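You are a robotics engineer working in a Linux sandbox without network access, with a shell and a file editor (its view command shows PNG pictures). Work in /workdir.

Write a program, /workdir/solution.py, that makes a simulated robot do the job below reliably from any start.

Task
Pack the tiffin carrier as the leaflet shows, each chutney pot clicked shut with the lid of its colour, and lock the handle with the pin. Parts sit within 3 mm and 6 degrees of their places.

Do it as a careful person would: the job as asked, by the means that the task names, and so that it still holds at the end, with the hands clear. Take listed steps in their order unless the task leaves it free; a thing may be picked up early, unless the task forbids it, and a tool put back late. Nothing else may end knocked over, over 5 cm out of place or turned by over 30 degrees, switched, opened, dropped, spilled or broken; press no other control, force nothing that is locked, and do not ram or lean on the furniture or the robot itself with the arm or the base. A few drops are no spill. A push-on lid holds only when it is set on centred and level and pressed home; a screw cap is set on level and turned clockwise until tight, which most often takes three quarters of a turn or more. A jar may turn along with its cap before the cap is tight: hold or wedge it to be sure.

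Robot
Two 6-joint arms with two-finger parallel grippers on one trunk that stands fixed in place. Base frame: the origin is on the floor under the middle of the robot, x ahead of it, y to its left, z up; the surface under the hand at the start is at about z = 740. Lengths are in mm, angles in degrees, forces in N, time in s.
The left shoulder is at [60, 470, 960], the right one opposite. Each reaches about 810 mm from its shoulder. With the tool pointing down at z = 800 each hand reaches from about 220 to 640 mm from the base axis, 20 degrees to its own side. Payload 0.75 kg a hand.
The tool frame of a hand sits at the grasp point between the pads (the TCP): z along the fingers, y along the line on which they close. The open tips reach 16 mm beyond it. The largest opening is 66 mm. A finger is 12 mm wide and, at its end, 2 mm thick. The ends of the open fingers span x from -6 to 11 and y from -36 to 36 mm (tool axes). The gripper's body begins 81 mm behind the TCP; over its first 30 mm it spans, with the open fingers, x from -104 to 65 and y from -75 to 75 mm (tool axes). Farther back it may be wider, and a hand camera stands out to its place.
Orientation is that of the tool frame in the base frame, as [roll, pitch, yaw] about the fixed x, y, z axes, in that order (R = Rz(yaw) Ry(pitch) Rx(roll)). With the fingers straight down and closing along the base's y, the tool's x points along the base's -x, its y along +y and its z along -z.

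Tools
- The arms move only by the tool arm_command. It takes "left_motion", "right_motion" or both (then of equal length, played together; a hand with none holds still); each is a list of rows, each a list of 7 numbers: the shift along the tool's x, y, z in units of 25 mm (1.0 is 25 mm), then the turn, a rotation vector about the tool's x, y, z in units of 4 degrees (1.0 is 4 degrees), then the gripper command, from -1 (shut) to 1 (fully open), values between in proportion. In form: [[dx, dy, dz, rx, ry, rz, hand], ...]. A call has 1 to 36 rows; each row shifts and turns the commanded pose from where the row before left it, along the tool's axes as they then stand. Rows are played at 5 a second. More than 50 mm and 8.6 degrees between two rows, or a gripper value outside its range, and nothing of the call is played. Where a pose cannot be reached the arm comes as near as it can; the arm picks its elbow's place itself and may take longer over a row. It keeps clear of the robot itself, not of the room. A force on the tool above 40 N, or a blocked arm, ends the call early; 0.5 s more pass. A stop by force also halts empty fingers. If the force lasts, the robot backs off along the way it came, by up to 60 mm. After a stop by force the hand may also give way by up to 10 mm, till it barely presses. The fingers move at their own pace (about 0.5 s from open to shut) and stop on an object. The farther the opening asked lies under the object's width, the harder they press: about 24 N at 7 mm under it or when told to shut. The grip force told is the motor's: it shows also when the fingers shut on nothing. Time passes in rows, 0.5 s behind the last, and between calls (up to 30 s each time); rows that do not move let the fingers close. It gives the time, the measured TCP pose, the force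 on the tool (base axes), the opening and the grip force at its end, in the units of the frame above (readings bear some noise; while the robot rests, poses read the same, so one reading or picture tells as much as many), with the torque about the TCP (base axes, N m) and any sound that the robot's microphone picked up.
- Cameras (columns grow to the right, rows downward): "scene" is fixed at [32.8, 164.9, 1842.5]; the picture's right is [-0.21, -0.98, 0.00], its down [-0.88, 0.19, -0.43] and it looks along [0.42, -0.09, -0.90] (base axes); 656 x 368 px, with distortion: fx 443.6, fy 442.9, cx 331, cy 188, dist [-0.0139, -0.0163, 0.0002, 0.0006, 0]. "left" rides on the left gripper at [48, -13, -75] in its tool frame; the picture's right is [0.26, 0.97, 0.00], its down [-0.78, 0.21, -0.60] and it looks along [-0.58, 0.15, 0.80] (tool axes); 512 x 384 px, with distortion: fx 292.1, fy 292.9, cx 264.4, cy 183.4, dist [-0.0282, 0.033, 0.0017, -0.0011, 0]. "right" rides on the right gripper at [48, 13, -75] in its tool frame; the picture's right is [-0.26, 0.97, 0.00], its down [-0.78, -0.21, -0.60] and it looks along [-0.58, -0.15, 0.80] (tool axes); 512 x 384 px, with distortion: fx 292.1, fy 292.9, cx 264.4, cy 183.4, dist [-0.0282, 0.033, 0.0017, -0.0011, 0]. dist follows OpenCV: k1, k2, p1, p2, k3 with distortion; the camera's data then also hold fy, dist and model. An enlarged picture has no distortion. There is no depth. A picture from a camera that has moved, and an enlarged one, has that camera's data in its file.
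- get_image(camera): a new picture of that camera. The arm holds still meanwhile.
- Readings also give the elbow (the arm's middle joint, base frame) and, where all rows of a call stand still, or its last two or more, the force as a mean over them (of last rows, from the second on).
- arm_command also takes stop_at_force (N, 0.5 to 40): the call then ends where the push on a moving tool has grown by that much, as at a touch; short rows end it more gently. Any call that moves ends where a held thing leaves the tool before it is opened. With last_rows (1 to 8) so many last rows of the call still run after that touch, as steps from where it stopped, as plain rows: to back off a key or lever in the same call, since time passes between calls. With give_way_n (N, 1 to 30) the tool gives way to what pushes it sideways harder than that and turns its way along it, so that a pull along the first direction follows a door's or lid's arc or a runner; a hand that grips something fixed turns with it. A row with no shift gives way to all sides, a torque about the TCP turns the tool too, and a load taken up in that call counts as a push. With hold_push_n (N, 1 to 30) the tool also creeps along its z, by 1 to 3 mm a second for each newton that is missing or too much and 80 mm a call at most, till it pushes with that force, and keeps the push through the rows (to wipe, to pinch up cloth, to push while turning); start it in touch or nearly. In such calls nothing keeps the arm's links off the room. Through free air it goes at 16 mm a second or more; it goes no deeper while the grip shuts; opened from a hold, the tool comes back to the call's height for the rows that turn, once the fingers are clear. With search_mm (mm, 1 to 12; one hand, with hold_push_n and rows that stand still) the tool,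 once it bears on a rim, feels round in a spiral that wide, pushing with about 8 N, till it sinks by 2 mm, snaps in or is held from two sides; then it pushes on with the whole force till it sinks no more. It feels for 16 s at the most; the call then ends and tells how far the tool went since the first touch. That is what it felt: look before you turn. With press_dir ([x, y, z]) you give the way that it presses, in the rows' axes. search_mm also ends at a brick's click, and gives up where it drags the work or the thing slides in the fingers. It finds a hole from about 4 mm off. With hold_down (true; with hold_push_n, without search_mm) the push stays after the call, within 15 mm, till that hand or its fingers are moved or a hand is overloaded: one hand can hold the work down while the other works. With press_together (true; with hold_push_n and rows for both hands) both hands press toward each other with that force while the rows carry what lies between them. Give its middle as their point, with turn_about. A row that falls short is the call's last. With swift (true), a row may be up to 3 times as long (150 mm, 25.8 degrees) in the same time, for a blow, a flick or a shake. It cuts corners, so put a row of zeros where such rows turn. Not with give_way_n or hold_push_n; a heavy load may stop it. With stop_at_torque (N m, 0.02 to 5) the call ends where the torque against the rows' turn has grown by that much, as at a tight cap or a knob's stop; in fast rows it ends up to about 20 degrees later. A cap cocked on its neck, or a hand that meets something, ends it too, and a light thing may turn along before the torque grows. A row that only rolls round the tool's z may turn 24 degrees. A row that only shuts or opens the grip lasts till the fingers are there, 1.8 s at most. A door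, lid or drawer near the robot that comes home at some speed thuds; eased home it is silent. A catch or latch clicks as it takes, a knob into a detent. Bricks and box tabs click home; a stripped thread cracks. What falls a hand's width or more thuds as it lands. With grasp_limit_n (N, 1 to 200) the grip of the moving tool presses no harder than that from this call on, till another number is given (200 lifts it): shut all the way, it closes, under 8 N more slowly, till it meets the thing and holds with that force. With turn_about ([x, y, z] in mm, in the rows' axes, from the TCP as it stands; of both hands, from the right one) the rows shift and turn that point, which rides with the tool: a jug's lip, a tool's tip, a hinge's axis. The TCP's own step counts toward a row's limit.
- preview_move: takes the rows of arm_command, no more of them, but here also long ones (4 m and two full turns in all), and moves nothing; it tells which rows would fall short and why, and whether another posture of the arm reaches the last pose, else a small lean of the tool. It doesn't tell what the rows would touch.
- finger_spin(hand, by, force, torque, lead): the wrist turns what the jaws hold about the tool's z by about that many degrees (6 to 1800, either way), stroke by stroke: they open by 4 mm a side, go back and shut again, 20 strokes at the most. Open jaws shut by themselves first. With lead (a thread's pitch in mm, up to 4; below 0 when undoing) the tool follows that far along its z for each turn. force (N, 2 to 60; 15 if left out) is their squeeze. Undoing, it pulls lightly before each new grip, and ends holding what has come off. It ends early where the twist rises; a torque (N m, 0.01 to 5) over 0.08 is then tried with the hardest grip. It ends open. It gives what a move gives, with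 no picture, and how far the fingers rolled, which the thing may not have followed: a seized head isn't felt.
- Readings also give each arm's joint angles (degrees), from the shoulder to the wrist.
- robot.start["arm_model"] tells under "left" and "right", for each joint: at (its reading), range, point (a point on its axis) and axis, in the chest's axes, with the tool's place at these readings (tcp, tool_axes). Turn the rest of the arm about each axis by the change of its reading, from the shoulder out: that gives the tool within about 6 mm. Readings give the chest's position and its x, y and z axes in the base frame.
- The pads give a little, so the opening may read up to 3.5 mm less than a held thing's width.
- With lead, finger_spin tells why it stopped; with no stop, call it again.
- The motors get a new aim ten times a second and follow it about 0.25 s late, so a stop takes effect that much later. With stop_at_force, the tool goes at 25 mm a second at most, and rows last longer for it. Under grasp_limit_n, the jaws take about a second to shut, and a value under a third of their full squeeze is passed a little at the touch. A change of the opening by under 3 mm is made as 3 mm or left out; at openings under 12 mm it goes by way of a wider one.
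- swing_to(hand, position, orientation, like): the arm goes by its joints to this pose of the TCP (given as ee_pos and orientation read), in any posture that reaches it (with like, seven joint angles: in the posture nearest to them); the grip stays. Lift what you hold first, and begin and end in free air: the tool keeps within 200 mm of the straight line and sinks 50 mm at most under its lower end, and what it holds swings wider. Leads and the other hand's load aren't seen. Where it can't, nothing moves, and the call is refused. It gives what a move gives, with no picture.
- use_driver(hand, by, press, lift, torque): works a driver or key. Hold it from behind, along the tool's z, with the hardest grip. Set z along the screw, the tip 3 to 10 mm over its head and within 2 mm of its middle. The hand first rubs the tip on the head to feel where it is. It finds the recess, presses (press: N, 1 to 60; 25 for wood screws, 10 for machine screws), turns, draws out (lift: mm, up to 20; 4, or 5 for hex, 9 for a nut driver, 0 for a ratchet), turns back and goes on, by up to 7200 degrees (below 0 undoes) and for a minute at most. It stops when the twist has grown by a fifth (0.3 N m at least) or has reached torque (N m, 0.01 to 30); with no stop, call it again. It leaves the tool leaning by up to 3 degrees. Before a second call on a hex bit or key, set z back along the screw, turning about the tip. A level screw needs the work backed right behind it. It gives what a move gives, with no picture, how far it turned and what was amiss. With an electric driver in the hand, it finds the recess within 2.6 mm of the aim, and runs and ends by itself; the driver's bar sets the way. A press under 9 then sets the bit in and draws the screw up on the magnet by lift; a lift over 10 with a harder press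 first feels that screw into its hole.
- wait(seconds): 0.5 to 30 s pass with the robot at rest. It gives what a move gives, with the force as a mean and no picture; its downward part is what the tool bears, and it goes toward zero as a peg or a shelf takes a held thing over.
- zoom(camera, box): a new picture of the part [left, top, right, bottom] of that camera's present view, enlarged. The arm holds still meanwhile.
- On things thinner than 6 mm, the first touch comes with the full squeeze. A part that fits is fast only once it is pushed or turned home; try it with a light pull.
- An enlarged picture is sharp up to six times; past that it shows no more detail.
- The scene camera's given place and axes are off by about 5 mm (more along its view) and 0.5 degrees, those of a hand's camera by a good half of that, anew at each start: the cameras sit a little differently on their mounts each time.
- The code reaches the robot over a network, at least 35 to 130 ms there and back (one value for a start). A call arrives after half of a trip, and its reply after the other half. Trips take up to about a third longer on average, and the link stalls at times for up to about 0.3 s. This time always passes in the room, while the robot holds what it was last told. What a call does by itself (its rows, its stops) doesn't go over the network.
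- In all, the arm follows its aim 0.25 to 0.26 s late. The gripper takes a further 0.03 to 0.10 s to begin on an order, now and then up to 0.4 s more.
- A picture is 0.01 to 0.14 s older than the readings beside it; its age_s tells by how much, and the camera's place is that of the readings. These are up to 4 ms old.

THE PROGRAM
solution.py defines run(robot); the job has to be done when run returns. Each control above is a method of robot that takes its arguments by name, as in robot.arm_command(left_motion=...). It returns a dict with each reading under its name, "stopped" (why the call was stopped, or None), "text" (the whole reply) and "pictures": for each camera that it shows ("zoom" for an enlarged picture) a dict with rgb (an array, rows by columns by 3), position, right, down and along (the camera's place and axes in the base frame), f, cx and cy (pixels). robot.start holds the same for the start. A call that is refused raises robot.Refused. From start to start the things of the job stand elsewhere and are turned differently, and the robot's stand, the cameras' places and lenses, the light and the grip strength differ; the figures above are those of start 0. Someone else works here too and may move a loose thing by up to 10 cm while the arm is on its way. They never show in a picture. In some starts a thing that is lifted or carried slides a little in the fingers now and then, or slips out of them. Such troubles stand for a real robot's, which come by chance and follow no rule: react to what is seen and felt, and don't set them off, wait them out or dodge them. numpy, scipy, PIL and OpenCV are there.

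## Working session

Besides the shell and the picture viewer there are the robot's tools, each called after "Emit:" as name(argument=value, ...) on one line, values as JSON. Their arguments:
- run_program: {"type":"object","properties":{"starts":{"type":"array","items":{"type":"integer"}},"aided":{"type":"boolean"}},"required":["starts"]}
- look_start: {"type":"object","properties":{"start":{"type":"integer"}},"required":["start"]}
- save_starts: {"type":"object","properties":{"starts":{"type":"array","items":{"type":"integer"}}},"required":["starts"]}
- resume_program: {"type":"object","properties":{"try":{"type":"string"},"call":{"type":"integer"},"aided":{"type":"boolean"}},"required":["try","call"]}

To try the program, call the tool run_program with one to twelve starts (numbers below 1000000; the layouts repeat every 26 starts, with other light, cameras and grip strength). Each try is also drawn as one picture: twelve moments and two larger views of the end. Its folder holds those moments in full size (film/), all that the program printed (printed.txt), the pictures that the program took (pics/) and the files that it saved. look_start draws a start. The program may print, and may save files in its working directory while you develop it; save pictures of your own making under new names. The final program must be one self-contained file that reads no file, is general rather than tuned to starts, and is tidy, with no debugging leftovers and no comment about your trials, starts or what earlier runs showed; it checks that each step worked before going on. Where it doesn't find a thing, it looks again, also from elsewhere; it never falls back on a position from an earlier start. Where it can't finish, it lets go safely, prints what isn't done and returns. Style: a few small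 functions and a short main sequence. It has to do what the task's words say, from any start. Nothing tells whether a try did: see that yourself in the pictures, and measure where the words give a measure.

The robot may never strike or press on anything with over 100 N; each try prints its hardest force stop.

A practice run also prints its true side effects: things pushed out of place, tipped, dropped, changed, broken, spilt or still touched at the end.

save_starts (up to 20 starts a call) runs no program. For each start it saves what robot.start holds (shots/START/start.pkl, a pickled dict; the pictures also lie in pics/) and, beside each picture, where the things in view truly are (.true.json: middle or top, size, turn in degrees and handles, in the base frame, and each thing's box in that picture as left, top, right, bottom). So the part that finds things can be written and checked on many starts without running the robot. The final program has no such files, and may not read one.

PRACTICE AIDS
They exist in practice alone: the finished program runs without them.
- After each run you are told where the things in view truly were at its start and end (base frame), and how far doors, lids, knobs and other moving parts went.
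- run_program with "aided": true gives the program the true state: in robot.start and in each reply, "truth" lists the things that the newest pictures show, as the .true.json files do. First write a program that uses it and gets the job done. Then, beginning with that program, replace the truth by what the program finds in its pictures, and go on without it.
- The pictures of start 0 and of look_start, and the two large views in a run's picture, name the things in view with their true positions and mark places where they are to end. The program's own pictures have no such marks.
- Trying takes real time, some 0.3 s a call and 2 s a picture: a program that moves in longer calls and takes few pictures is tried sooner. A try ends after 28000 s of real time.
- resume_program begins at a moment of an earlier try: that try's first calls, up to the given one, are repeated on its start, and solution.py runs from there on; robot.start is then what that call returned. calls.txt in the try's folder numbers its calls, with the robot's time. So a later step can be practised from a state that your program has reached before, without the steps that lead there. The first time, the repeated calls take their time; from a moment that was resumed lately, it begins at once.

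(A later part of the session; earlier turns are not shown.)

```bash
cd /workdir; cat src/g_plan.py
```

```text
# ---------------------------------------------------------------- planning grips and ways

class Solid:
    """A convex body, held as planes that bound it."""

    def __init__(self, corners):
        self.corners, self.middle, self.half = corners, (corners.min(0) + corners.max(0)) / 2, np.ptp(corners, axis=0) / 2
        self.normals = np.vstack([np.unique(ConvexHull(corners).equations[:, :3].round(3), axis=0), ball(1, 70)])
        self.offsets = (corners @ self.normals.T).max(0)

    def gap(self, points, radii, enough):
        """The least gap to these spheres (their middles as three rows), or enough if it is more."""
        off = abs(points - self.middle[:, None]) - self.half[:, None]
        near = np.maximum(np.maximum(off[0], off[1]), off[2]) < enough + radii
        return ((self.normals @ points[:, near] - self.offsets[:, None]).max(0) - radii[near]).min(initial=enough)


FINGER = Solid(np.vstack([box(xs, ys, [z]) for z, xs, ys in [
    (16, (-4, 8), (0, 2)), (-29.5, (-22, 23), (2.5, 21)), (-47, (-27.5, 27.5), (3.5, 26)), (-74, (-19, 19), (4, 26))]]))
BODY = [Solid(corners) for corners in (
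    box([-20, 20], [-75, 75], [-98, -74]), box([-31, 31], [-50, 50], [-99, -95]), box([-38, 16], [-17, 17], [-131, -98]),
    np.vstack([box([x], [-21, 21], [z]) for x, z in [(-104, -96), (-114, -118), (-73, -136), (-38, -134), (-38, -115)]]),
    np.vstack([disc(27, -131, 12), can(42, -240, -185, 12)]))]
CAMERA = {side: Solid(np.vstack([ball(13, 30) + [53, -13 * side, -82], [[20, -5 * side, -98]]])) for side in (1, -1)}
DOWN = turn(Y * 180)


def room(arm, T, opening, obstacles, enough=12.0, load=None):
    """The least gap between the hand at T, with its load, and the obstacles or the table.

    The fingers may come closer than the rest, so their gaps count for more.
    """
    points, radii = T[:3, :3].T @ (obstacles[:, :3] - T[:3, 3]).T, obstacles[:, 3]
    folded = np.array([points[0], abs(points[1]) - opening / 2, points[2]])
    tips = carry(T, box([-4, 8], [-opening / 2 - 2, opening / 2 + 2], [16]))[:, 2].min() - TABLE
    gap = min(enough, 3 * tips, 2 + 1.5 * FINGER.gap(folded, radii, (enough - 2) / 1.5))
    for solid in BODY + [CAMERA[arm.side]] + ([load] if load else []):
        if gap > -3:
            gap = solid.gap(points, radii, min(gap, (solid.corners @ T[2, :3]).min() + T[2, 3] - TABLE))
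    return gap


def around(obstacles, point, radius):
    """Those obstacles that a hand working at this point may meet."""
    offsets = obstacles[:, :3] - point
    return obstacles[np.hypot(offsets[:, 0], offsets[:, 1]) < np.minimum(radius, 90 + 3 * (offsets[:, 2] + 10))]


class Grip:
    """A way to hold a part: the tool's pose in the part's frame, the width between the pads, the squeeze,
    the height from which the part is let go, and a cost for being awkward."""

    def __init__(self, contact, pad, lean, width, force, tilt=0.0, drop=0.0, cost=0.0, aside=0.0):
        self.pose = contact @ turn(X * tilt) @ turn(Y * -lean) @ DOWN @ shift([-2 - aside, 0, -pad])
        self.width, self.force, self.drop = width, force, drop
        self.cost = cost + 0.1 * ((lean + 5) / 25) ** 2 + 0.05 * (tilt / 25) ** 2 + 0.03 * drop


@functools.cache
def grips_of(shape, use="pack"):
    """The ways to hold a part: to pack it, to shift it on the table, or to slide it in the carrier."""
    leans = range(-45, 56, 5) if use == "shift" else range(-30, 46, 5)
    if shape in TINS:
        return [Grip(turn(Z * side) @ shift([0, RIM - 1, RIM_HEIGHT - 19]) @ turn(Z * flip), 16, lean, 2, 200,
                     cost=abs(lean) / 100 + abs(side) / 300)
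                for side in (-16, 0, 16) for flip in (0, 180) for lean in range(-30, 31, 5)]
    if shape is ROLL and use == "shift":
        return [Grip(shift(X * along), max(12, 8 + abs(tilt) / 5), lean, 25, 3, tilt, 1, abs(along) / 150)
                for along in (-20, -10, 0, 10, 20) for lean in leans[1::2] for tilt in range(-24, 25, 8)]
    if shape is LADDOO and use == "shift":
        return [Grip(np.eye(4), pad, lean, 33, 4.5, tilt, 1, (pad - 12) / 10)
                for pad in (12, 15, 18) for lean in leans for tilt in range(-20, 21, 10) if pad == 12 or lean > 40]
    if shape is LADDOO and use == "slide":
        return [Grip(np.eye(4), 16.5, lean, 33, 4.5, tilt) for lean in leans for tilt in (-8, 0, 8)]
    if shape is ROLL:
        return [Grip(shift(X * along), 13.5, lean, 25, 3, tilt, 5 + abs(tilt) / 4 + more, abs(along) / 150)
                for along in range(-20, 21, 8) for lean in range(-24, 41, 8) for tilt in range(-24, 25, 6) for more in (0, 3, 6, 9)]
    if shape is LADDOO:
        return [Grip(np.eye(4), 13, lean, 33, 4.5, tilt, drop) for lean in leans for tilt in (-8, 0, 8) for drop in (1, 3, 5, 8)]
    if shape in POTS.values():
        return [Grip(shift(Z * z), 16, lean, 32, 10, cost=abs(z - 16) / 60) for lean in leans for z in (16, 20)]
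    if shape in CAPS.values():
        return [Grip(shift(Z * (2.8 + abs(lean) / 25)), 16, lean, 36.5, 10, aside=np.clip(lean / 6, -3, 3)) for lean in leans]
    if shape is LID:
        return [Grip(shift(Z * (12 + abs(lean) / 15)), 16, lean, 35, 200) for lean in leans]
    if shape is HANDLE and use == "shift":
        return [Grip(shift(Z * 44), 12, lean, 18, 200, tilt, 1) for lean in (-15, 0, 15) for tilt in range(-90, 91, 5)]
    if shape is HANDLE:
        return [Grip(shift(Z * 44), 10, lean, 18, 200, tilt) for lean in leans for tilt in range(-20, 21, 10)]
    return [Grip(shift(PIN_HEAD), 10, lean, 18, 200, cost=abs(lean - 15) / 40) for lean in range(5, 36, 5)]


def alike(shape, pose):
    """The poses in which the part looks the same as in this one."""
    if shape is PIN:
        return [frame(pose[:3, 3], Z - pose[2, 0] * pose[:3, 0], pose[:3, 0]) @ turn(X * roll) for roll in sorted(range(-80, 81, 5), key=abs)]
    return [pose @ turn(Z * yaw) for yaw in range(0, 360, shape.period or 10)]


def ways_out(world, shape, pose):
    """Lists of shifts that lead a part from this pose out into free air."""
    if not inside(world, pose):
        return [[Z * z for z in (0, 15, 40)]]
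    if shape is PIN:
        return [[-pose[:3, 0] * x for x in (0, 25, 80, 170)]]
    top = world.carrier.pose[2, 3] + POST_TOP + 12 + shape.rest * shape.small - pose[2, 3]
    if not shape.small:
        return [[Z * z for z in (0, 15, (top + 15) / 2, top)]]
    across = world.carrier.pose[:3, 1] * -np.sign(world.carrier.pose[0, 1])
    return [[Z * z for z in (0, 15, 45)] + [Z * (45 + k * max(top - 45, 30)) + across * k * out for k in (0.3, 0.6, 1)]
            for out in (0, 60)]


def way_in(world, pose, grip, way_out):
    """The shifts by which the open hand comes to a part: along its fingers, or as the part leaves the carrier."""
    return way_out if inside(world, pose) else [-(pose @ grip.pose)[:3, 2] * z for z in (0, 20, 40, 60)]


def strain(q):
    """A cost for joints near their limits."""
    return (0.2 * np.exp((q[1] - 68) / 2) + 0.1 * np.exp((30 - q[2]) / 10) + 0.03 * (q[3] / 60) ** 2
            + 0.2 * np.exp((15 - q[4]) / 3) + 0.03 * (q[5] / 150) ** 2)


def rate(world, arm, thing, grip, pose, obstacles, picking, worst=2.5, spare=4.0):
    """The least risk of using this grip at one of the poses that are like this one, that pose, and the way out."""
    best = worst, None, None
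    for P in alike(thing.shape, pose):
        T = shift(Z * (0 if picking else grip.drop)) @ P @ grip.pose
        q = arm.joints(T, spare)
        if q is None:
            continue
        base = strain(q)
        gap, checks = grip.width + (9 if picking and not inside(world, P) else 4), []
        if picking and not inside(world, P):
            own = np.vstack([obstacles, carry_beads(P, thing.shape.body - [0, 0, 0, 4])])
            checks = list(zip(way_in(world, P, grip, None), [gap, gap, gap, WIDEST], [own] * 4))
        for way in ways_out(world, thing.shape, P):
            risk = base
            for offset, opening, near in checks + [(offset, gap, obstacles) for offset in way]:
                there = arm.joints(shift(offset) @ T, spare - 2)
                if there is None or abs(there - q).max() > (100 if thing.shape is PIN else 60):
                    break
                risk = max(risk, base + np.exp(-room(arm, shift(offset) @ T, opening, near) / 3) + 0.2 * np.exp((26 - there[2]) / 5))
                if risk >= best[0]:
                    break
            else:
                best = risk, P, way
    return best


class Plan:
    """The least risky of these grips for taking a thing at one pose and setting it down at another."""

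    def __init__(self, world, arm, thing, source, target, grips=None, worst=4.0):
        near_source, near_target = (around(world.obstacles(thing), P[:3, 3], 250) for P in (source, target))
        self.arm, self.risk, self.grip = arm, worst, None
        for grip in sorted(grips or grips_of(thing.shape), key=lambda grip: grip.cost):
            if grip.cost > self.risk - 0.05 or all(arm.joints(P @ grip.pose, 4.0) is None for P in alike(thing.shape, source)):
                continue
            risk, end, _ = rate(world, arm, thing, grip, target, near_target, False, min(2.5, self.risk - grip.cost))
            if end is not None:
                more, start, way = rate(world, arm, thing, grip, source, near_source, True, min(2.5, self.risk - grip.cost - risk))
                if start is not None:
                    self.risk, self.grip, self.source, self.way, self.target = grip.cost + risk + more, grip, start, way, target


def best_plan(world, thing, target, use="pack"):
    """The plan of the packing arm; the pin is left to the other, on whose side its head is, unless that is far harder."""
    arms = world.arms if thing.shape is PIN else [world.packer]
    plans = [Plan(world, arm, thing, thing.pose, target, grips_of(thing.shape, use)) for arm in arms]
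    return min(plans, key=lambda plan: (plan.grip is None, plan.risk + 0.6 * (plan.arm is world.packer)))


def good_grips(world, arm, thing, target):
    """Grips of all slants that serve well for setting a thing down at this pose, and the risk of the best."""
    near, least, rated = around(world.obstacles(thing), target[:3, 3], 250), 2.5, {}
    for grip in sorted(grips_of(thing.shape), key=lambda grip: grip.cost):
        slant = tuple(np.round(4 * grip.pose[:2, 2]))
        worst = min(least + 0.6, rated.get(slant, [3.0])[0]) - grip.cost
        risk, end, _ = rate(world, arm, thing, grip, target, near, False, worst) if worst > 0.03 else (0, None, None)
        if end is not None:
            rated[slant], least = (risk + grip.cost, grip), min(least, risk + grip.cost)
    return [grip for risk, grip in rated.values() if risk < least + 0.6], least


def free_points(world, thing, arm):
    """Points of bare table with room for a thing, those first that lie best for this arm and the packing one."""
    gaps = cKDTree(world.obstacles(thing)[:, :2]).query(world.ground[:, :2])[0]
    far = np.max([np.linalg.norm((world.ground - one.shoulder)[:, :2], axis=1) for one in (arm, world.packer)], axis=0)
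    merit = np.minimum(gaps, max(55, thing.shape.size + 15)) - 0.25 * np.maximum(far, 480) - 1e3 * (gaps < 28)
    while np.isfinite(merit).any():
        yield (point := world.ground[merit.argmax()])
        merit[np.linalg.norm(world.ground - point, axis=1) < 25] = -np.inf


def free_spots(world, thing, arm, count):
    """Poses for a thing, clear of other things, at so many free points. A toppled handle is stood up nearly and let rock."""
    others, spots, shape = world.obstacles(thing), [], thing.shape
    tree, toppled = cKDTree(others[:, :2]), shape is HANDLE and thing.pose[2, 2] < 0.5
    for point in itertools.islice(free_points(world, thing, arm), count):
        for yaw in range(0, 360, 30) if toppled else range(0, max(shape.period, 1), 15):
            pose = upright(point + Z * (shape.rest + 4.5 * toppled), yaw) @ turn(X * 18 * toppled)
            body = carry_beads(pose, shape.body)
            if (tree.query(body[:, :2])[0] - body[:, 3]).min() > 10:
                spots.append(pose)
    return spots


def plan_for(world, thing, target):
    """The next move that brings a thing toward its target: straight there, or to a spot where it can be taken better."""
    packer, loose = world.packer, grips_of(thing.shape, "shift")
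    grips, least = good_grips(world, packer, thing, target)
    best = best_plan(world, thing, target)
    if best.grip and (best.risk < least + 0.5 or not thing.shape.small):
        return best
    bound = best.risk - 0.4
    for arm in world.arms if grips else ():
        if not Plan(world, arm, thing, thing.pose, thing.pose, loose).grip:
            continue
        spots = free_spots(world, thing, arm, 8)
        onward = [Plan(world, packer, thing, pose, target, grips).risk for pose in spots]
        if min(onward, default=0) > bound and arm is not packer:
            onward = [2.0 + Plan(world, packer, thing, pose, pose, loose[::3]).risk / 4 for pose in spots]
        for risk, pose in sorted(zip(onward, spots), key=lambda pair: pair[0])[:12 if thing.shape.small else None]:
            plan = Plan(world, arm, thing, thing.pose, pose, loose, min(4.0, 2 * (bound - risk)))
            if plan.grip:
                best, bound = plan, risk + plan.risk / 2 - 0.05
    return best


def nearer(world, arm):
    """A shift, of well under 5 cm, by which the tin in this hand can draw a far carrier better into both arms' reach."""
    others, middle, tool = world.obstacles(world.carrier, arm.load), world.carrier.pose[:3, 3], arm.tool()
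    needs = (middle - arm.shoulder, 590), (carry(world.carrier.pose, PIN_HEAD) - world.helper.shoulder, 730)
    shifts = sorted(box(span(-42, 42, 6), span(-42, 42, 6), [0]), key=lambda d: (
        sum(max(np.linalg.norm((way + d)[:2]), easy) for way, easy in needs) + 0.3 * np.linalg.norm(d)))
    free = lambda d: ((np.linalg.norm((others[:, :3] - middle - d)[:, :2], axis=1) - others[:, 3]).min() > 82
                      and room(arm, shift(d) @ tool, 12, others) > 8)
    return next(d for d in shifts if np.linalg.norm(d) < 10 or (np.linalg.norm(d) < 42 and free(d)))


def burden(arm):
    """What the hand holds, as a solid in the tool's frame."""
    return Solid(carry(arm.hold, arm.load.shape.hull)) if arm.load else None


def vantage(world, arm, point, distance, slant=Z, ray=None):
    """Joint readings, near the present ones, from which the camera sees this point from about that side, or None.

    The point then lies just past the fingertips, or else on this ray from the camera, in the tool's axes;
    with a ray, only the steepness of the slant counts.
    """
    line, care = (arm.lens()[:3, :3] @ unit([0, -0.22, 1]), 1) if ray is None else (ray, 3 * Z)
    now, options = arm.tool(arm.wish), []
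    for yaw, *lean in itertools.product(range(-180, 180, 30), range(-60, 61, 15), range(-60, 61, 15)):
        R = turn([*lean, 0]) @ turn(Z * (yaw + yaw_of(now))) @ turn(X * 180)
        T = shift(point - carry(R, arm.lens()[:3, 3] + distance * line)) @ R
        q = arm.joints(T, 3.0)
        if q is not None and T[0, 3] > 180:
            options.append((100 * np.linalg.norm(care * (carry(R, line) + unit(slant))) + 0.1 * np.linalg.norm(q - arm.wish), q))
    obstacles, load = world.obstacles(arm.load), burden(arm)
    for _, q in sorted(options, key=lambda pair: pair[0])[:60]:
        if room(arm, arm.tool(q), WIDEST, obstacles, 24.0, load) > 22:
            return q
    return None if distance > 400 else vantage(world, arm, point, distance + 30, slant, ray)


def raised(arm, q, z):
    """The joint readings with the tool lifted to this height, and drawn in as far as that needs."""
    T = arm.tool(q)
    inward = unit((arm.shoulder - T[:3, 3]) * [1, 1, 0])
    lifted = (arm.joints(shift(Z * max(z - T[2, 3], 0) + inward * d) @ T) for d in range(0, 240, 20))
    return next((p for p in lifted if p is not None and abs(p - q).max() < 90), q)


def levelled(arm, q):
    """Joint readings near q at which the load is upright."""
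    T = arm.tool(q)
    p = arm.joints(spun(T, np.degrees(np.cross((T @ arm.hold)[:3, 2], Z))))
    return q if p is None or abs(p - q).max() > 30 else p


def route(world, arm, goal):
    """Takes the hand to these joint readings by the lowest way that has room."""
    obstacles, load, best = world.obstacles(arm.load), burden(arm), (-np.inf, None)
    gap = lambda T: room(arm, T, arm.opening, around(obstacles, T[:3, 3] - Z * 70, 300), 30.0, load)
    ends = [(T[:3, 3], gap(T)) for T in (arm.tool(arm.wish), arm.tool(goal))]
    for z in (0, 840, 890, 940, 990, 1040, 1090):
        stops = [arm.wish, raised(arm, arm.wish, z), raised(arm, goal, z), goal]
        path = [q for a, b in zip(stops, stops[1:]) for q in np.linspace(a, b, int(abs(a - b).max() / 2.5) + 2)[1:]]
        if arm.load and arm.load.shape in POTS.values():
            path = [levelled(arm, q) for q in path[:-1]] + [goal]
        poses = [arm.tool(q) for q in path]
        spare = min(gap(T) - min(28, *(g + 0.15 * np.linalg.norm(T[:3, 3] - p) for p, g in ends)) for T in poses)
        best = max(best, (spare, path), key=lambda pair: pair[0])
        if spare > -3:
            break
    arm.travel(*best[1])
```

```bash
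cd /workdir; cat src/h_look.py
```

```text
# ---------------------------------------------------------------- looking

def tour(world, arm):
    """Pictures of the table from all round, taken by this arm; each tour goes a little otherwise."""
    views, swerve = [], next(world.swerves) * np.array([1, 0, 0, 0, 0, 2])
    for q in SURVEY:
        arm.travel(arm.mirrored(q + swerve))
        views.append(arm.look())
    arm.travel(arm.mirrored(PARK))
    balance_colours(arm, views)
    return views


def survey(world):
    """Calibrates the arms, finds the kit and maps the rest."""
    for arm in world.arms:
        arm.resync()
    world.helper.travel(world.helper.mirrored(PARK))
    for _ in range(3):
        views = tour(world, world.packer) + tour(world, world.helper)
        pairs = match_features(views)
        calibrate(world.arms, views, lambda _: epipolar_misses(views, pairs), [24, 16, 12, 8, 6, 4, 3, 2, 1.5, 1, .7, .5, .5])
        identify(world, views)
        if world.carrier.pose is not None:
            refine(world, views, pairs)
            identify(world, views)
            return map_clutter(world, views)
    raise Trouble("the carrier is not in sight")


def park(world, arm):
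    if abs(arm.wish - arm.mirrored(PARK)).max() > 1:
        route(world, arm, arm.mirrored(PARK))


def look_at(world, arm, point, distance, slant=Z, radius=np.inf):
    """A view of this point and of what lies within this radius of it."""
    if (q := vantage(world, arm, point, distance, slant)) is None:
        raise Trouble(f"the {arm.name} hand finds no place to look from")
    route(world, arm, q)
    if not arm.load:
        arm.set_jaws(WIDEST)
    return arm.look(point, radius)


def past_load(view):
    """The view with what the hand holds marked as hiding the rest."""
    arm, past = view.arm, copy.copy(view)
    shape = arm.load.shape.rough
    past.cover(carry(arm.tool(view.q) @ arm.hold, shape.hull if shape is TIN else shape.corners), 2.0)
    return past


def into_tin(world, view):
    """The view of what is inside the uppermost tin."""
    return view.through(carry(world.top().pose, disc(RIM - 3, RIM_HEIGHT)))


def far_apart(A, B, mm, degrees):
    return np.linalg.norm((A - B)[:3, 3]) > mm or np.linalg.norm(twist(inv(A) @ B)) > degrees


def sight(view, thing):
    """Corrects where a loose thing lies by this view; raises Trouble if it is not about where it was."""
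    shape, level = thing.shape, upright(thing.pose[:3, 3], yaw_of(thing.pose))
    pose, share = fit([view], shape, thing.pose, np.minimum(shape.freedom, [6, 6, 1.5, 0, 2, 5]), level, reach=6.0)
    if not convincing(shape, share) or far_apart(thing.pose, pose, 9, 10):
        raise Trouble(f"the {thing.name} is not where it was")
    thing.pose = pose


def sight_stack(world, view, doubt):
    """Corrects where the carrier stands, within about this doubt; raises Trouble if the view shows it gone."""
    top = world.top()
    shape = CLOSED if top.shape is HANDLE else top.shape
    fitted = lambda look: fit([view], look, top.pose, [doubt, doubt, 1, 0, 0, doubt / 2 * bool(shape.period)], reach=2 * doubt + 1)
    pose, share = fitted(shape)
    in_sight = len(edge_marks(view, shape, top.pose, 1.0)) > 25 and unit(view.eye - top.pose[:3, 3])[2] > 0.6
    if convincing(shape, share):
        world.move_stack(top, pose)
    elif in_sight and max(share, fitted(shape.rough)[1]) < 0.2:
        raise Trouble("the carrier is not where it was")


def sight_posts(world, view, shape, sigma, starts):
    """Corrects where the carrier stands by its uprights, seeking from these poses in its own frame."""
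    fits = [fit([view], shape, world.carrier.pose @ start, sigma, reach=2.2) for start in starts]
    moved = lambda T: np.linalg.norm(carry(T - world.carrier.pose, shape.corners), axis=1).mean()
    pose, share = max(fits, key=lambda pair: pair[1] - 0.015 * moved(pair[0]))
    if share > 0.5:
        world.move_stack(world.carrier, pose)


def sight_seat(world, arm, thing):
    """Looks from the side at the uppermost tin or lid. Gives its offset from the carrier's base, and its tilt."""
    carrier, shape = world.carrier.pose, thing.shape
    side, yaw = carrier[:3, 1] * np.sign(carrier[:3, 1] @ (arm.shoulder - carrier[:3, 3])), 2 * bool(shape.period)
    view = look_at(world, arm, carrier[:3, 3] + Z * 95, 330, Z + 0.8 * side, 130)
    level = thing.pose
    for reach in (6.0, 3.0):
        level = fit([view], KNOB if shape is LID else shape, level, [3, 3, 0.5, 0, 0, yaw], reach=reach)[0]
    tilted = fit([view], shape, level, [3, 3, 2, 3, 3, yaw], reach=3.0)[0]
    beneath = upright([*level[:2, 3], carrier[2, 3]], yaw_of(carrier))
    view.cover(carry(beneath, can(60, 10, (level - beneath)[2, 3] + shape.pieces[0][0][0, 2])), 1.0)
    base, share = fit([view], BASE_ASLANT, beneath, [4, 4, 0.3, 0, 0, 0], reach=7.0)
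    return (level - base)[:3, 3] * [1, 1, 0] if share > 0.6 else None, twist(inv(level) @ tilted) * [1, 1, 0]


def sight_closed(world, arm):
    """Corrects from above where the closed carrier stands and how it is turned."""
    view = look_at(world, arm, carry(world.top().pose, CLOSED.middle), 240)
    for doubt in (6.0, 2.0):
        sight_stack(world, past_load(view) if arm.load else view, doubt)


def sight_load(arm, view, fresh=False):
    """Corrects how the load sits in the fingers by this view; raises Trouble if it is gone or far askew.

    Unless the grip is fresh, what was measured before stands till a view clearly shows something else.
    """
    tool, thing, shape = arm.tool(view.q), arm.load, arm.load.shape
    if not arm.holding():
        raise Trouble(f"the {thing.name} is not in the hand")
    looks = [shape if fresh else shape.plain()]
    if shape in (ROLL, LADDOO):
        squashed = shape.mapped(inv(arm.hold) @ np.diag([1, np.clip(arm.opening / arm.plan.grip.width, 0.7, 1), 1, 1]) @ arm.hold)
        looks = [squashed, squashed.plain()]
    pads, kept = tool @ shift([2, 0, 14]), tool @ arm.hold
    fitted = lambda slid: [fit([view], look, nudge(kept, slid, pads), [2, 1, 2, 3, 6, 2], pads, reach=6.0) for look in looks]
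    options = fitted(np.zeros(6)) + [(kept, support([view], look, kept) + (0 if fresh else 0.1)) for look in looks]
    if not convincing(shape, max(share for _, share in options) - 0.2):
        for x, z, pitch in itertools.product((-6, 0, 6), (-12, -6, 0, 6), (-20, -10, 0, 10, 20)):
            options += [(T, share - 0.15) for T, share in fitted(np.array([x, 0, z, 0, pitch, 0])) if convincing(shape, share - 0.15)]
    T, share = max(options, key=lambda pair: pair[1])
    if not convincing(shape, share + 0.12):
        raise Trouble(f"the {thing.name} sits badly in the hand")
    thing.pose, arm.hold = T, inv(tool) @ T


def sight_tip(world, arm):
    """Measures where the far end of the held pin is, against changing stretches of table, till two findings agree."""
    tips = [carry(arm.hold, TIP.middle)]
    for point in itertools.islice(free_points(world, arm.load, arm), 0, 48, 6):
        if (q := vantage(world, arm, point, 380, X + 0.5 * Z, unit(tips[0] - arm.lens()[:3, 3]))) is None:
            continue
        route(world, arm, q)
        pads, view = arm.tool() @ shift([2, 0, 14]), arm.look()
        swung = [nudge(arm.tool() @ arm.hold, pitch * np.eye(6)[4], pads) for pitch in np.arange(-26, 26, 0.5)]
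        steel = likeness(view.sample(view.project(np.array([carry(T, TIP.middle) for T in swung])))[0], "steel")
        ends = np.correlate(steel, np.repeat([-1, 1], 6) / 6)
        T = max(zip(ends, swung[7:]), key=lambda pair: pair[0] + 2 * support([view], PIN, pair[1]))[1]
        T = fit([view], PIN, T, [2, 1, 2, 1, 1, 1], pads, reach=4.0)[0]
        T, share = fit([arm.look(carry(T, TIP.middle), 45)], TIP, T, [0, 0, 0, 0, 0.5, 0.5], pads, reach=2.5)
        if share > 0.35:
            tips.append(carry(inv(arm.tool()) @ T, TIP.middle))
            if np.linalg.norm(tips[:-1] - tips[-1], axis=1).min() < 4:
                arm.hold = inv(arm.tool()) @ T
                return
    raise Trouble("the pin's tip is not to be seen")


def look_round(world, point):
    """Views of this point from above and from two sides, by the arm that is nearer to it."""
    arm, other = sorted(world.arms, key=lambda arm: np.linalg.norm(arm.shoulder - point))
    park(world, other)
    inward = unit((arm.shoulder - point) * [1, 1, 0])
    return [look_at(world, arm, point, 300, Z + 0.2 * inward + side * np.cross(Z, inward)) for side in (0.35, 0, -0.35)]


def look_all_over(world):
    views = []
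    for arm in world.arms:
        park(world, arm)
    for arm in world.arms:
        arm.set_jaws(WIDEST)
        views += tour(world, arm)
    return views


def find_carrier(world):
    """Looks for the carrier where it was, and then all over the table."""
    top = world.top()
    whole = CLOSED if top.shape is HANDLE else top.shape
    shape = BASE if top is world.carrier else whole
    loose = [thing.pose[:3, 3] for thing in world.things if thing.pose is not None and not inside(world, thing.pose)]
    for look in (lambda: look_round(world, carry(top.pose, shape.middle)), lambda: look_all_over(world)):
        views = look()
        pose, share = fit(views_of(views, shape, top.pose), whole, top.pose, [5, 5, 1, 0, 0, 4 * bool(whole.period)])
        if convincing(shape, share) and not far_apart(top.pose, pose, 4, 3):
            return world.move_stack(top, pose)
        for T in [pose] if convincing(shape, share) else candidates(views, shape, 1, loose, z=top.pose[2, 3]):
            if not shape.period:
                T = upright(T[:3, 3], yaw_of(turn_to_posts(views, upright([*T[:2, 3], TABLE])) @ inv(world.carrier.pose) @ top.pose))
            return world.move_stack(top, min(T, T @ turn(Z * 180), key=lambda P: np.linalg.norm(twist(inv(top.pose) @ P))))
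    raise Trouble("the carrier is not in sight")


def against_steel(shape):
    """The shape as it is seen when it lies in the carrier, where the pin is known by its head."""
    return {LID: LID, PIN: LOCKING}.get(shape) or shape.plain()


def find_in_carrier(world, thing, views, last):
    """The pose of a thing that lies in or on the carrier, if these views show it there."""
    shape, top = against_steel(thing.shape), world.top()
    views = [into_tin(world, view) for view in views] if shape.small else views
    settled = lambda T: fit(views, shape, T, [3, 3, 4, 6, 6, 6], reach=5.0)
    others = [carry(one.pose, one.shape.middle) for one in world.things[7:] if one.packed and one.pose[2, 3] > top.pose[2, 3]]
    options = [settled(last)] if last is not None and inside(world, last) else []
    floor = TIN_FLOOR + shape.rest if shape.small else SEAT if top is world.carrier else PITCH
    for height in () if thing.shape in (HANDLE, PIN) else (floor, floor + 12, floor + 24):
        area = top.pose[:2, 3] - 50, top.pose[:2, 3] + 50
        options += [settled(T) for T in candidates(views, shape, 1, others * shape.small, area, top.pose[2, 3] + height)]
    fresh = [(T, share) for T, share in options if convincing(shape, share - 0.1) and T[2, 3] > top.pose[2, 3] + 1
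             and all(np.linalg.norm(carry(T, shape.middle) - other) > 10 for other in others)
             and not (shape.small and np.linalg.norm(carry(inv(top.pose) @ T, shape.corners)[:, :2], axis=1).max() > RIM + 2)]
    return max(fresh, key=lambda pair: pair[1])[0] if fresh else None


def find_again(world, thing):
    """Looks for a loose thing about where it was last, in the carrier, and then all over the table."""
    def search(views):
        if thing.shape in FALLEN:
            thing.pose = find_fallen(views, thing.shape)
        else:
            identify(world, views)

    last, thing.pose = thing.pose, None
    if last is not None and not inside(world, last, 110):
        search(look_round(world, np.r_[last[:2, 3], TABLE]))
    if thing.pose is None:
        views = look_round(world, carry(world.top().pose, TIN.middle))
        thing.pose = find_in_carrier(world, thing, views, last)
        if thing.pose is None:
            search(views)
    if thing.pose is None:
        search(look_all_over(world))
```

```bash
cd /workdir; cat src/a_geo.py src/c_view.py src/d_shapes.py
```

```text
"""Packs the tiffin carrier as its leaflet shows and locks the handle with the pin.

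Both arms first calibrate themselves on their own pictures. Every part is then found by fitting
its outline, taken with a grip planned for clearance, measured in the hand, set down and checked.
Lengths are in mm; a pose is a 4 x 4 matrix in the base frame.
"""
import copy
import functools
import itertools
import re

import cv2
import numpy as np
from scipy import ndimage
from scipy.optimize import linear_sum_assignment
from scipy.spatial import ConvexHull, cKDTree
from scipy.spatial.transform import Rotation

X, Y, Z = np.eye(3)
TABLE = 740.0


class Trouble(Exception):
    """A step went wrong in a way that another attempt may mend."""


MISHAPS = Trouble, ValueError, cv2.error  # the last two come of a picture that shows too little to compute with


# ---------------------------------------------------------------- geometry

def unit(v):
    v = np.asarray(v, float)
    return v / (np.linalg.norm(v, axis=-1, keepdims=True) + 1e-12)


def shift(p):
    T = np.eye(4)
    T[:3, 3] = p
    return T


def turn(degrees):
    """The pose that turns by a rotation vector."""
    T = np.eye(4)
    T[:3, :3] = cv2.Rodrigues(np.radians(np.asarray(degrees, float)))[0]
    return T


def frame(p, z, x):
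    """The pose at p with this z axis and its x axis as near to x as can be."""
    z = unit(z)
    y = unit(np.cross(z, x))
    T = shift(p)
    T[:3, :3] = np.column_stack([np.cross(y, z), y, z])
    return T


def inv(T):
    return np.linalg.inv(T)


def carry(T, points):
    return np.asarray(points, float) @ T[:3, :3].T + T[:3, 3]


def twist(T):
    """The rotation vector of a pose, in degrees."""
    return np.degrees(cv2.Rodrigues(np.ascontiguousarray(T[:3, :3]))[0].ravel())


def yaw_of(T):
    return np.degrees(np.arctan2(T[1, 0], T[0, 0]))


def upright(p, yaw=0.0):
    return shift(p) @ turn(Z * yaw)


def spun(T, degrees):
    """The pose turned about its own origin, by a rotation vector in the base's axes."""
    return shift(T[:3, 3]) @ turn(degrees) @ shift(-T[:3, 3]) @ T


def blend(A, B, k):
    T = A @ turn(k * twist(inv(A) @ B))
    T[:3, 3] = A[:3, 3] + k * (B[:3, 3] - A[:3, 3])
    return T


def between(A, B, mm, degrees):
    """Poses on the straight way from A to B, B included, in steps no longer than given."""
    n = int(max(np.linalg.norm(B[:3, 3] - A[:3, 3]) / mm, np.linalg.norm(twist(inv(A) @ B)) / degrees)) + 1
    return [blend(A, B, k / n) for k in range(1, n + 1)]


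def solve(residuals, x, sigma, scales, trust=0.25):
    """Robust Gauss-Newton steps from x, one for each scale, with a prior of this sigma about zero."""
    free = np.flatnonzero(sigma)
    x = np.array(x, float)
    for scale in scales:
        r = residuals(x)
        J = np.array([residuals(x + 1e-3 * step) - r for step in np.diag(sigma)[free]]).T * 1e3
        w = trust / (scale * (1 + (r / scale) ** 2)) ** 2
        H = J.T @ (J * w[:, None]) + np.eye(len(free))
        x[free] -= sigma[free] * np.linalg.solve(H, J.T @ (w * r) + x[free] / sigma[free])
    return x



# ---------------------------------------------------------------- pictures

WOOD = np.array([0.29, 0.38])


def finger_corners(opening):
    """The corners of each finger's hull, in the tool's frame."""
    rings = [(16.5, -4.5, 8.5, 0, 2), (-29, -22, 23, 4, 22), (-47, -28, 28, 7, 27), (-57, -22, 22, 8, 27)]
    return [np.array([[x, side * (opening / 2 + y), z] for z, x0, x1, y0, y1 in rings for x in (x0, x1) for y in (y0, y1)])
            for side in (1, -1)]


class View:
    """A picture of a hand camera, with the arm's readings at that moment."""

    def __init__(self, arm, picture):
        self.arm, self.q, self.rgb = arm, arm.q.copy(), picture["rgb"]
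        self.f, self.centre = picture["f"], np.array([picture["cx"], picture["cy"]])
        self.smooth = cv2.GaussianBlur(self.rgb.astype(np.float32), (0, 0), 0.7) * arm.tint
        self.clear = np.ones(self.rgb.shape[:2], np.float32)
        self.place()
        for corners in finger_corners(arm.opening):
            self.cover(carry(arm.tool(), corners), 1.5)

    def place(self):
        """Works out where the camera was, by the arm's present calibration."""
        self.pose = self.arm.tool(self.q) @ self.arm.lens()
        self.eye, self.focal = self.pose[:3, 3], self.f * (1 + self.arm.calibration[17])

    def project(self, points):
        P = (points - self.eye) @ self.pose[:3, :3]
        return self.centre + self.focal * P[..., :2] / np.maximum(P[..., 2:], 3.0)

    def pixel(self, point):
        """The size of a pixel at this point."""
        return max((point - self.eye) @ self.pose[:3, 2], 3.0) / self.focal

    def shadow(self, points, margin):
        """1 in the part of the picture that a convex body takes up, 0 elsewhere."""
        pad = margin * np.vstack([np.eye(3), -np.eye(3)])
        hull = cv2.convexHull(self.project((points[:, None] + pad).reshape(-1, 3)).astype(np.int32))
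        return cv2.fillConvexPoly(np.zeros_like(self.clear), hull, 1.0)

    def cover(self, points, margin):
        self.clear = self.clear * (1 - self.shadow(points, margin))

    def through(self, points):
        """The view through an opening with these corners."""
        view = copy.copy(self)
        view.clear = self.clear * self.shadow(points, 0.0)
        return view

    def sample(self, uv):
        """Colours at these pixels, and whether each is in the picture and not hidden."""
        flat = uv.reshape(-1, uv.shape[-2], 2).astype(np.float32)
        colours, clear = (cv2.remap(image, flat, None, cv2.INTER_LINEAR) for image in (self.smooth, self.clear))
        return colours.reshape(uv.shape[:-1] + (3,)), clear.reshape(uv.shape[:-1]) > 0.99


def balance_colours(arm, views):
    """Takes the colour cast out of this arm's pictures, by the hue of the wooden table."""
    hues = -np.diff(np.log(np.vstack([view.smooth[::6, ::6].reshape(-1, 3) for view in views]) + 4))
    red, blue = np.median(hues[hues.sum(1) > 0.4], axis=0) - WOOD
    for colours in [arm.tint] + [view.smooth for view in views]:
        colours *= np.exp([-red, 0, blue])


def match_features(views):
    """Pairs of like features in two views: both views' numbers and both normalised image points."""
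    sift = cv2.SIFT_create(900, contrastThreshold=0.015, enable_precise_upscale=True)
    found, pairs = [], []
    for view in views:
        mask = cv2.erode(view.clear, np.ones((15, 15))).astype(np.uint8)
        keys, marks = sift.detectAndCompute(cv2.cvtColor(view.rgb, cv2.COLOR_RGB2GRAY), mask)
        if len(keys) > 5:
            rays = (np.array([key.pt for key in keys]) - view.centre) / view.f
            found.append((views.index(view), rays, np.sqrt(marks / marks.sum(1, keepdims=True))))
    for (i, rays_i, marks_i), (j, rays_j, marks_j) in itertools.combinations(found, 2):
        cost = 1 - marks_i @ marks_j.T
        best, two = cost.argmin(1), np.partition(cost, 1, axis=1)
        good = (two[:, 0] < 0.55 * two[:, 1]) & (cost.argmin(0)[best] == np.arange(len(best)))
        if good.sum() >= 5:
            pairs.append(np.column_stack([np.tile([i, j], (good.sum(), 1)), rays_i[good], rays_j[best[good]]]))
    return np.vstack(pairs)


def feature_rays(views, pairs):
    """For both ends of each pair: the camera's rotation, its place and the ray to the feature."""
    poses, zooms = np.array([view.pose for view in views]), np.array([view.focal / view.f for view in views])
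    for end in (0, 1):
        k = pairs[:, end].astype(int)
        rays = np.column_stack([pairs[:, 2 + 2 * end:4 + 2 * end] / zooms[k, None], np.ones(len(k))])
        yield poses[k, :3, :3], poses[k, :3, 3], np.einsum("nij,nj->ni", poses[k, :3, :3], rays)


def epipolar_misses(views, pairs):
    """By how many pixels the two rays of each pair miss each other."""
    (Ra, pa, a), (Rb, pb, b) = feature_rays(views, pairs)
    na, nb = np.cross(pb - pa, a), np.cross(pb - pa, b)
    slopes = np.hstack([np.einsum("nji,nj->ni", Rb, na)[:, :2], np.einsum("nji,nj->ni", Ra, nb)[:, :2]])
    return views[0].f * np.sum(na * b, 1) / np.linalg.norm(slopes, axis=1)


def calibrate(arms, views, misses, scales, more=()):
    """Fits both arms' calibrations, and more unknowns of these sigmas, so that misses(unknowns) vanish."""
    def residuals(x):
        for arm, c in zip(arms, x[:36].reshape(2, 18)):
            arm.calibration = c.copy()
        for view in views:
            view.place()
        return misses(x[36:])

    start = np.concatenate([arm.calibration for arm in arms] + [np.zeros(len(more))])
    x = solve(residuals, start, np.r_[Arm.SIGMA, Arm.SIGMA, more], scales)
    residuals(x)
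    return x[36:]


# ---------------------------------------------------------------- the parts' shapes

def disc(radius, z, n=72, x=0.0):
    a = np.arange(n) * 2 * np.pi / n
    return np.column_stack([x + radius * np.cos(a), radius * np.sin(a), np.full(n, float(z))])


def can(radius, z0, z1, n=48):
    return np.vstack([disc(radius, z0, n), disc(radius, z1, n)])


def rod(radius, x0, x1, z=0.0, n=32):
    return can(radius, x0, x1, n)[:, [2, 0, 1]] + Z * z


def box(xs, ys, zs):
    return np.array(list(itertools.product(xs, ys, zs)), float)


def ball(radius, n=400):
    z, a = np.linspace(-1, 1, n), np.arange(n) * np.pi * (3 - 5 ** 0.5)
    return radius * np.column_stack([np.sqrt(1 - z * z) * np.cos(a), np.sqrt(1 - z * z) * np.sin(a), z])


def span(low, high, step=4.0):
    return np.linspace(low, high, int((high - low) / step) + 2)


def beads(radius, *points):
    """Spheres as rows of x, y, z and radius; bodies to keep clear of are made of them."""
    points = np.vstack(points)
    return np.column_stack([points, np.full(len(points), float(radius))])


def carry_beads(T, body):
    return np.column_stack([carry(T, body[:, :3]), body[:, 3]])


def likeness(colours, cue):
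    """From 0 to 1: how much these colours look like a part with this cue, and not like the table."""
    logs = np.log(colours + 4)
    a, b = logs[..., 0] - logs[..., 1], logs[..., 1] - logs[..., 2]
    ramp = lambda v, low, high: np.clip((v - low) / (high - low), 0, 1)
    if cue == "green":
        return ramp(-a, 0.05, 0.3) * ramp(b, -0.02, 0.1)
    if cue == "red":
        return ramp(1.3 * a - b, 0.15, 0.55)
    if cue == "food":
        return ramp(b - 1.3 * a, 0.08, 0.3) * ramp(a, -0.15, -0.05)
    if cue == "warm":
        return ramp(a + b, 0.35, 0.85)
    if cue == "black":
        return ramp(-logs[..., 0], -5.0, -4.3) * ramp(-a - b, -0.6, -0.3)
    if cue == "vivid":
        return ramp(abs(1.3 * a - b), 0.18, 0.32)
    if cue == "paper":
        return ramp(logs[..., 1], 4.6, 4.9) * ramp(-a - b, -0.6, -0.3)
    return ramp(-a - b, -0.6, -0.15)


PLAIN = {"steel": "any", "food": "warm"}


class Shape:
    """A rigid part as convex pieces, each with the colour cue of its outline ("any": just an edge).

    The first piece's cue and its middle height serve to find the part. body is what a hand must keep clear
    of, rest the height of its origin above the table, period the turn after which it looks the same (0: it
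    is round), freedom the sigma of its pose as it lies about, and slack how far its outline may stray.
    """

    def __init__(self, name, pieces, body=(), rest=0.0, period=0, freedom=(8, 8, 5, 0, 0, 0), slack=0.15, rough=None):
        self.name, self.pieces, self.rest, self.period, self.rough = name, pieces, rest, period, rough or self
        self.body, self.freedom, self.slack = np.vstack([np.zeros((0, 4)), *body]), np.array(freedom, float), slack
        self.corners = np.vstack([points for points, _ in pieces])
        self.middle = (self.corners.min(0) + self.corners.max(0)) / 2
        self.hull = np.vstack([self.corners, self.corners[self.corners[:, 2] < 100] * [1, 1, 0]])
        self.size = float(np.linalg.norm(self.corners - self.middle, axis=1).max())
        self.small, self.cue = self.size < 45, pieces[0][1]

    def mapped(self, M, **traits):
        """The shape as it is after this turn or squash."""
        return Shape(self.name, [(carry(M, points), cue) for points, cue in self.pieces], slack=self.slack, **traits)

    def plain(self):
        """The shape as it is seen against steel: food shows by any warm hue, and steel by its edges alone."""
        pieces = [(points, PLAIN.get(cue, cue)) for points, cue in self.pieces]
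        plain = Shape(self.name, pieces, (), self.rest, self.period, self.freedom, self.slack)
        return plain if self.cue in PLAIN else self


RIM, RIM_HEIGHT, TIN_FLOOR, SEAT, PITCH = 61.5, 48.4, 4.0, 6.0, 42.0
LANE, WELL, QUARTER, CAP_HEIGHT, HANDLE_HEIGHT = 31.5, 38.1, 25.0, 20.0, 151.0
POST, POST_TOP, HOLE_HEIGHT, PIN_HEAD = 67.5, 174.3, 159.5, -91 * X
TURNING = (8, 8, 3, 0, 0, 6)

TIN = Shape("tin", [(disc(RIM, RIM_HEIGHT, 96), "steel")]
            + [(box([62 * sx, 75 * sx], [8.5 * sy, 11 * sy], [44]), "steel") for sx in (1, -1) for sy in (1, -1)],
            [beads(1, *(disc(RIM - 1, z, 96) for z in span(12, 47, 8))), beads(3, box([-72, -66, 66, 72], [-9, 9], [37]))],
            period=180, freedom=TURNING)
RIM_TOP = [(disc(60.85, RIM_HEIGHT, 128), 1.7)] + [
    (box(span(64 * sx, 73 * sx, 2 * sx), [9.75 * sy], [41.1]), 2.4) for sx in (1, -1) for sy in (1, -1)]
ANY_TIN = Shape("tin", RIM_TOP, period=180, freedom=TURNING, rough=TIN)
INSIDES = [
    Shape("ribbed tin", [(box(span(-46, 46, 3), [y], [17.3]), 2.4) for y in (-15.5, 15.5)],
          [beads(1, box(span(-48, 48), [-15.5, 15.5], [16.3]))]),
    Shape("three-well tin", [(disc(18.1, 12.6, 36, x), 1.8) for x in (-WELL, 0, WELL)],
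          [beads(1, *(disc(18, 11.6, 24, x) for x in (-WELL, 0, WELL)))]),
    Shape("quartered tin", [(box(span(-55, 55, 3), [0], [26.5]), 2.4), (box([0], span(-55, 55, 3), [26.5]), 2.4)],
          [beads(1, box(span(-58, 58), [0], [18, 25.5]), box([0], span(-58, 58), [18, 25.5]))])]
TINS = [Shape(inside.name, RIM_TOP + inside.pieces, [TIN.body, inside.body], period=180, freedom=TURNING, rough=TIN)
        for inside in INSIDES]

BASE = Shape("base", [(disc(72, 6, 96), "steel")])
BASE_ASLANT = Shape("base", [(disc(72, 8.8, 96), "steel")])
POSTS = Shape("uprights", [(np.vstack([box([s * (POST - 1.25), s * (POST + 1.25)], [-7, 7], [130, 166.3]),
                                       box([s * (POST - 1), s * (POST + 1)], [-2.4, 2.4], [POST_TOP])]), "any") for s in (1, -1)])
HOLES = Shape("holes", POSTS.pieces + [(rod(4.3, s * POST - 1.25, s * POST - 1.2, HOLE_HEIGHT), "any") for s in (1, -1)])
CARRIER = Shape("carrier", BASE.pieces + POSTS.pieces,
                [beads(5, disc(67, 6, 64)), beads(1.3, box([-POST, POST], [-5.7, 0, 5.7], span(10, POST_TOP - 1)))],
                period=180, freedom=TURNING)
LID = Shape("tiffin lid", [(disc(62, 9, 96), "steel"), (can(17.6, 9.8, 19), "black")],
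            [beads(3, *(disc(r, 6, 64) for r in (25, 42, 59)), disc(14.5, 16, 16))], freedom=(8, 8, 3, 0, 0, 0))
KNOB = Shape("knob", LID.pieces[1:])
HANDLE = Shape("handle", [(box([-78, 78], [-14, 14], [0, 2.5]), "steel"),
                          (np.vstack([rod(9, -33.5, 33.5, 44), rod(7.5, -35, 35, 44)]), "black")],
               [beads(2, box(span(-76, 76), [-12, 0, 12], [1])), beads(3, box([-46, 46], [-8, 8], span(4, 44))),
                beads(9, box(span(-36, 36), [0], [44]))], period=180, freedom=TURNING)
CLOSED = Shape("closed carrier", [(disc(62, -10, 96), "steel")] + HANDLE.plain().pieces, period=180, freedom=TURNING)
PIN = Shape("pin", [(rod(3, -78, 77), "steel"), (np.vstack([rod(9, -100.5, -81.5), rod(7.5, -102, -80)]), "black")],
            [beads(3, box(span(-78, 77), [0], [0])), beads(9, box(span(-95, -87), [0], [0]))],
            rest=9, period=360, freedom=TURNING)
LOCKING = Shape("pin", PIN.plain().pieces[::-1], period=360, freedom=TURNING)
TIP = Shape("tip", [(np.vstack([rod(3, 62, 77), rod(1.6, 79, 80)]), "steel")], slack=0.05)
ON_STAND = {HANDLE: 20.0, PIN: 24.2}
FALLEN = {HANDLE: [shift(Z * z) for z in (0, 10, 20)] + [shift(Z * z) @ turn(X * 90) for z in (13, 23, 33)],
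          PIN: [shift(Z * z) for z in (6, 15, 24)]}
STAND = beads(2, box(span(-90, 90, 6), span(-22, 22, 6), [6]), box([-66, -60, -54, 54, 60, 66], span(-22, 22), [20]))

ROLL = Shape("cheela roll", [(rod(12.8, -34.5, 34.5), "food")],
             [beads(13, box(span(-22, 22), [0], [0])), beads(4, rod(9, -31, 31, n=10))],
             rest=12.6, period=180, freedom=(8, 8, 5, 0, 6, 8), slack=0.4)
LADDOO = Shape("laddoo", [(ball(17.0), "food")], [beads(17, np.zeros(3))], rest=16.3, slack=0.4)
POTS = {colour: Shape(colour + " pot", [(can(radius, 0.5, 26.7), colour)], [beads(3, can(13, 3, 24, 20), can(13, 10, 17, 20))])
        for colour, radius in (("green", 15.6), ("red", 16.0))}
CAPS = {colour: Shape(colour + " lid", [(can(18.4, 0, 9.5), colour)], [beads(5, disc(13.4, 5, 16), disc(4, 5, 4))])
        for colour in ("green", "red")}
```

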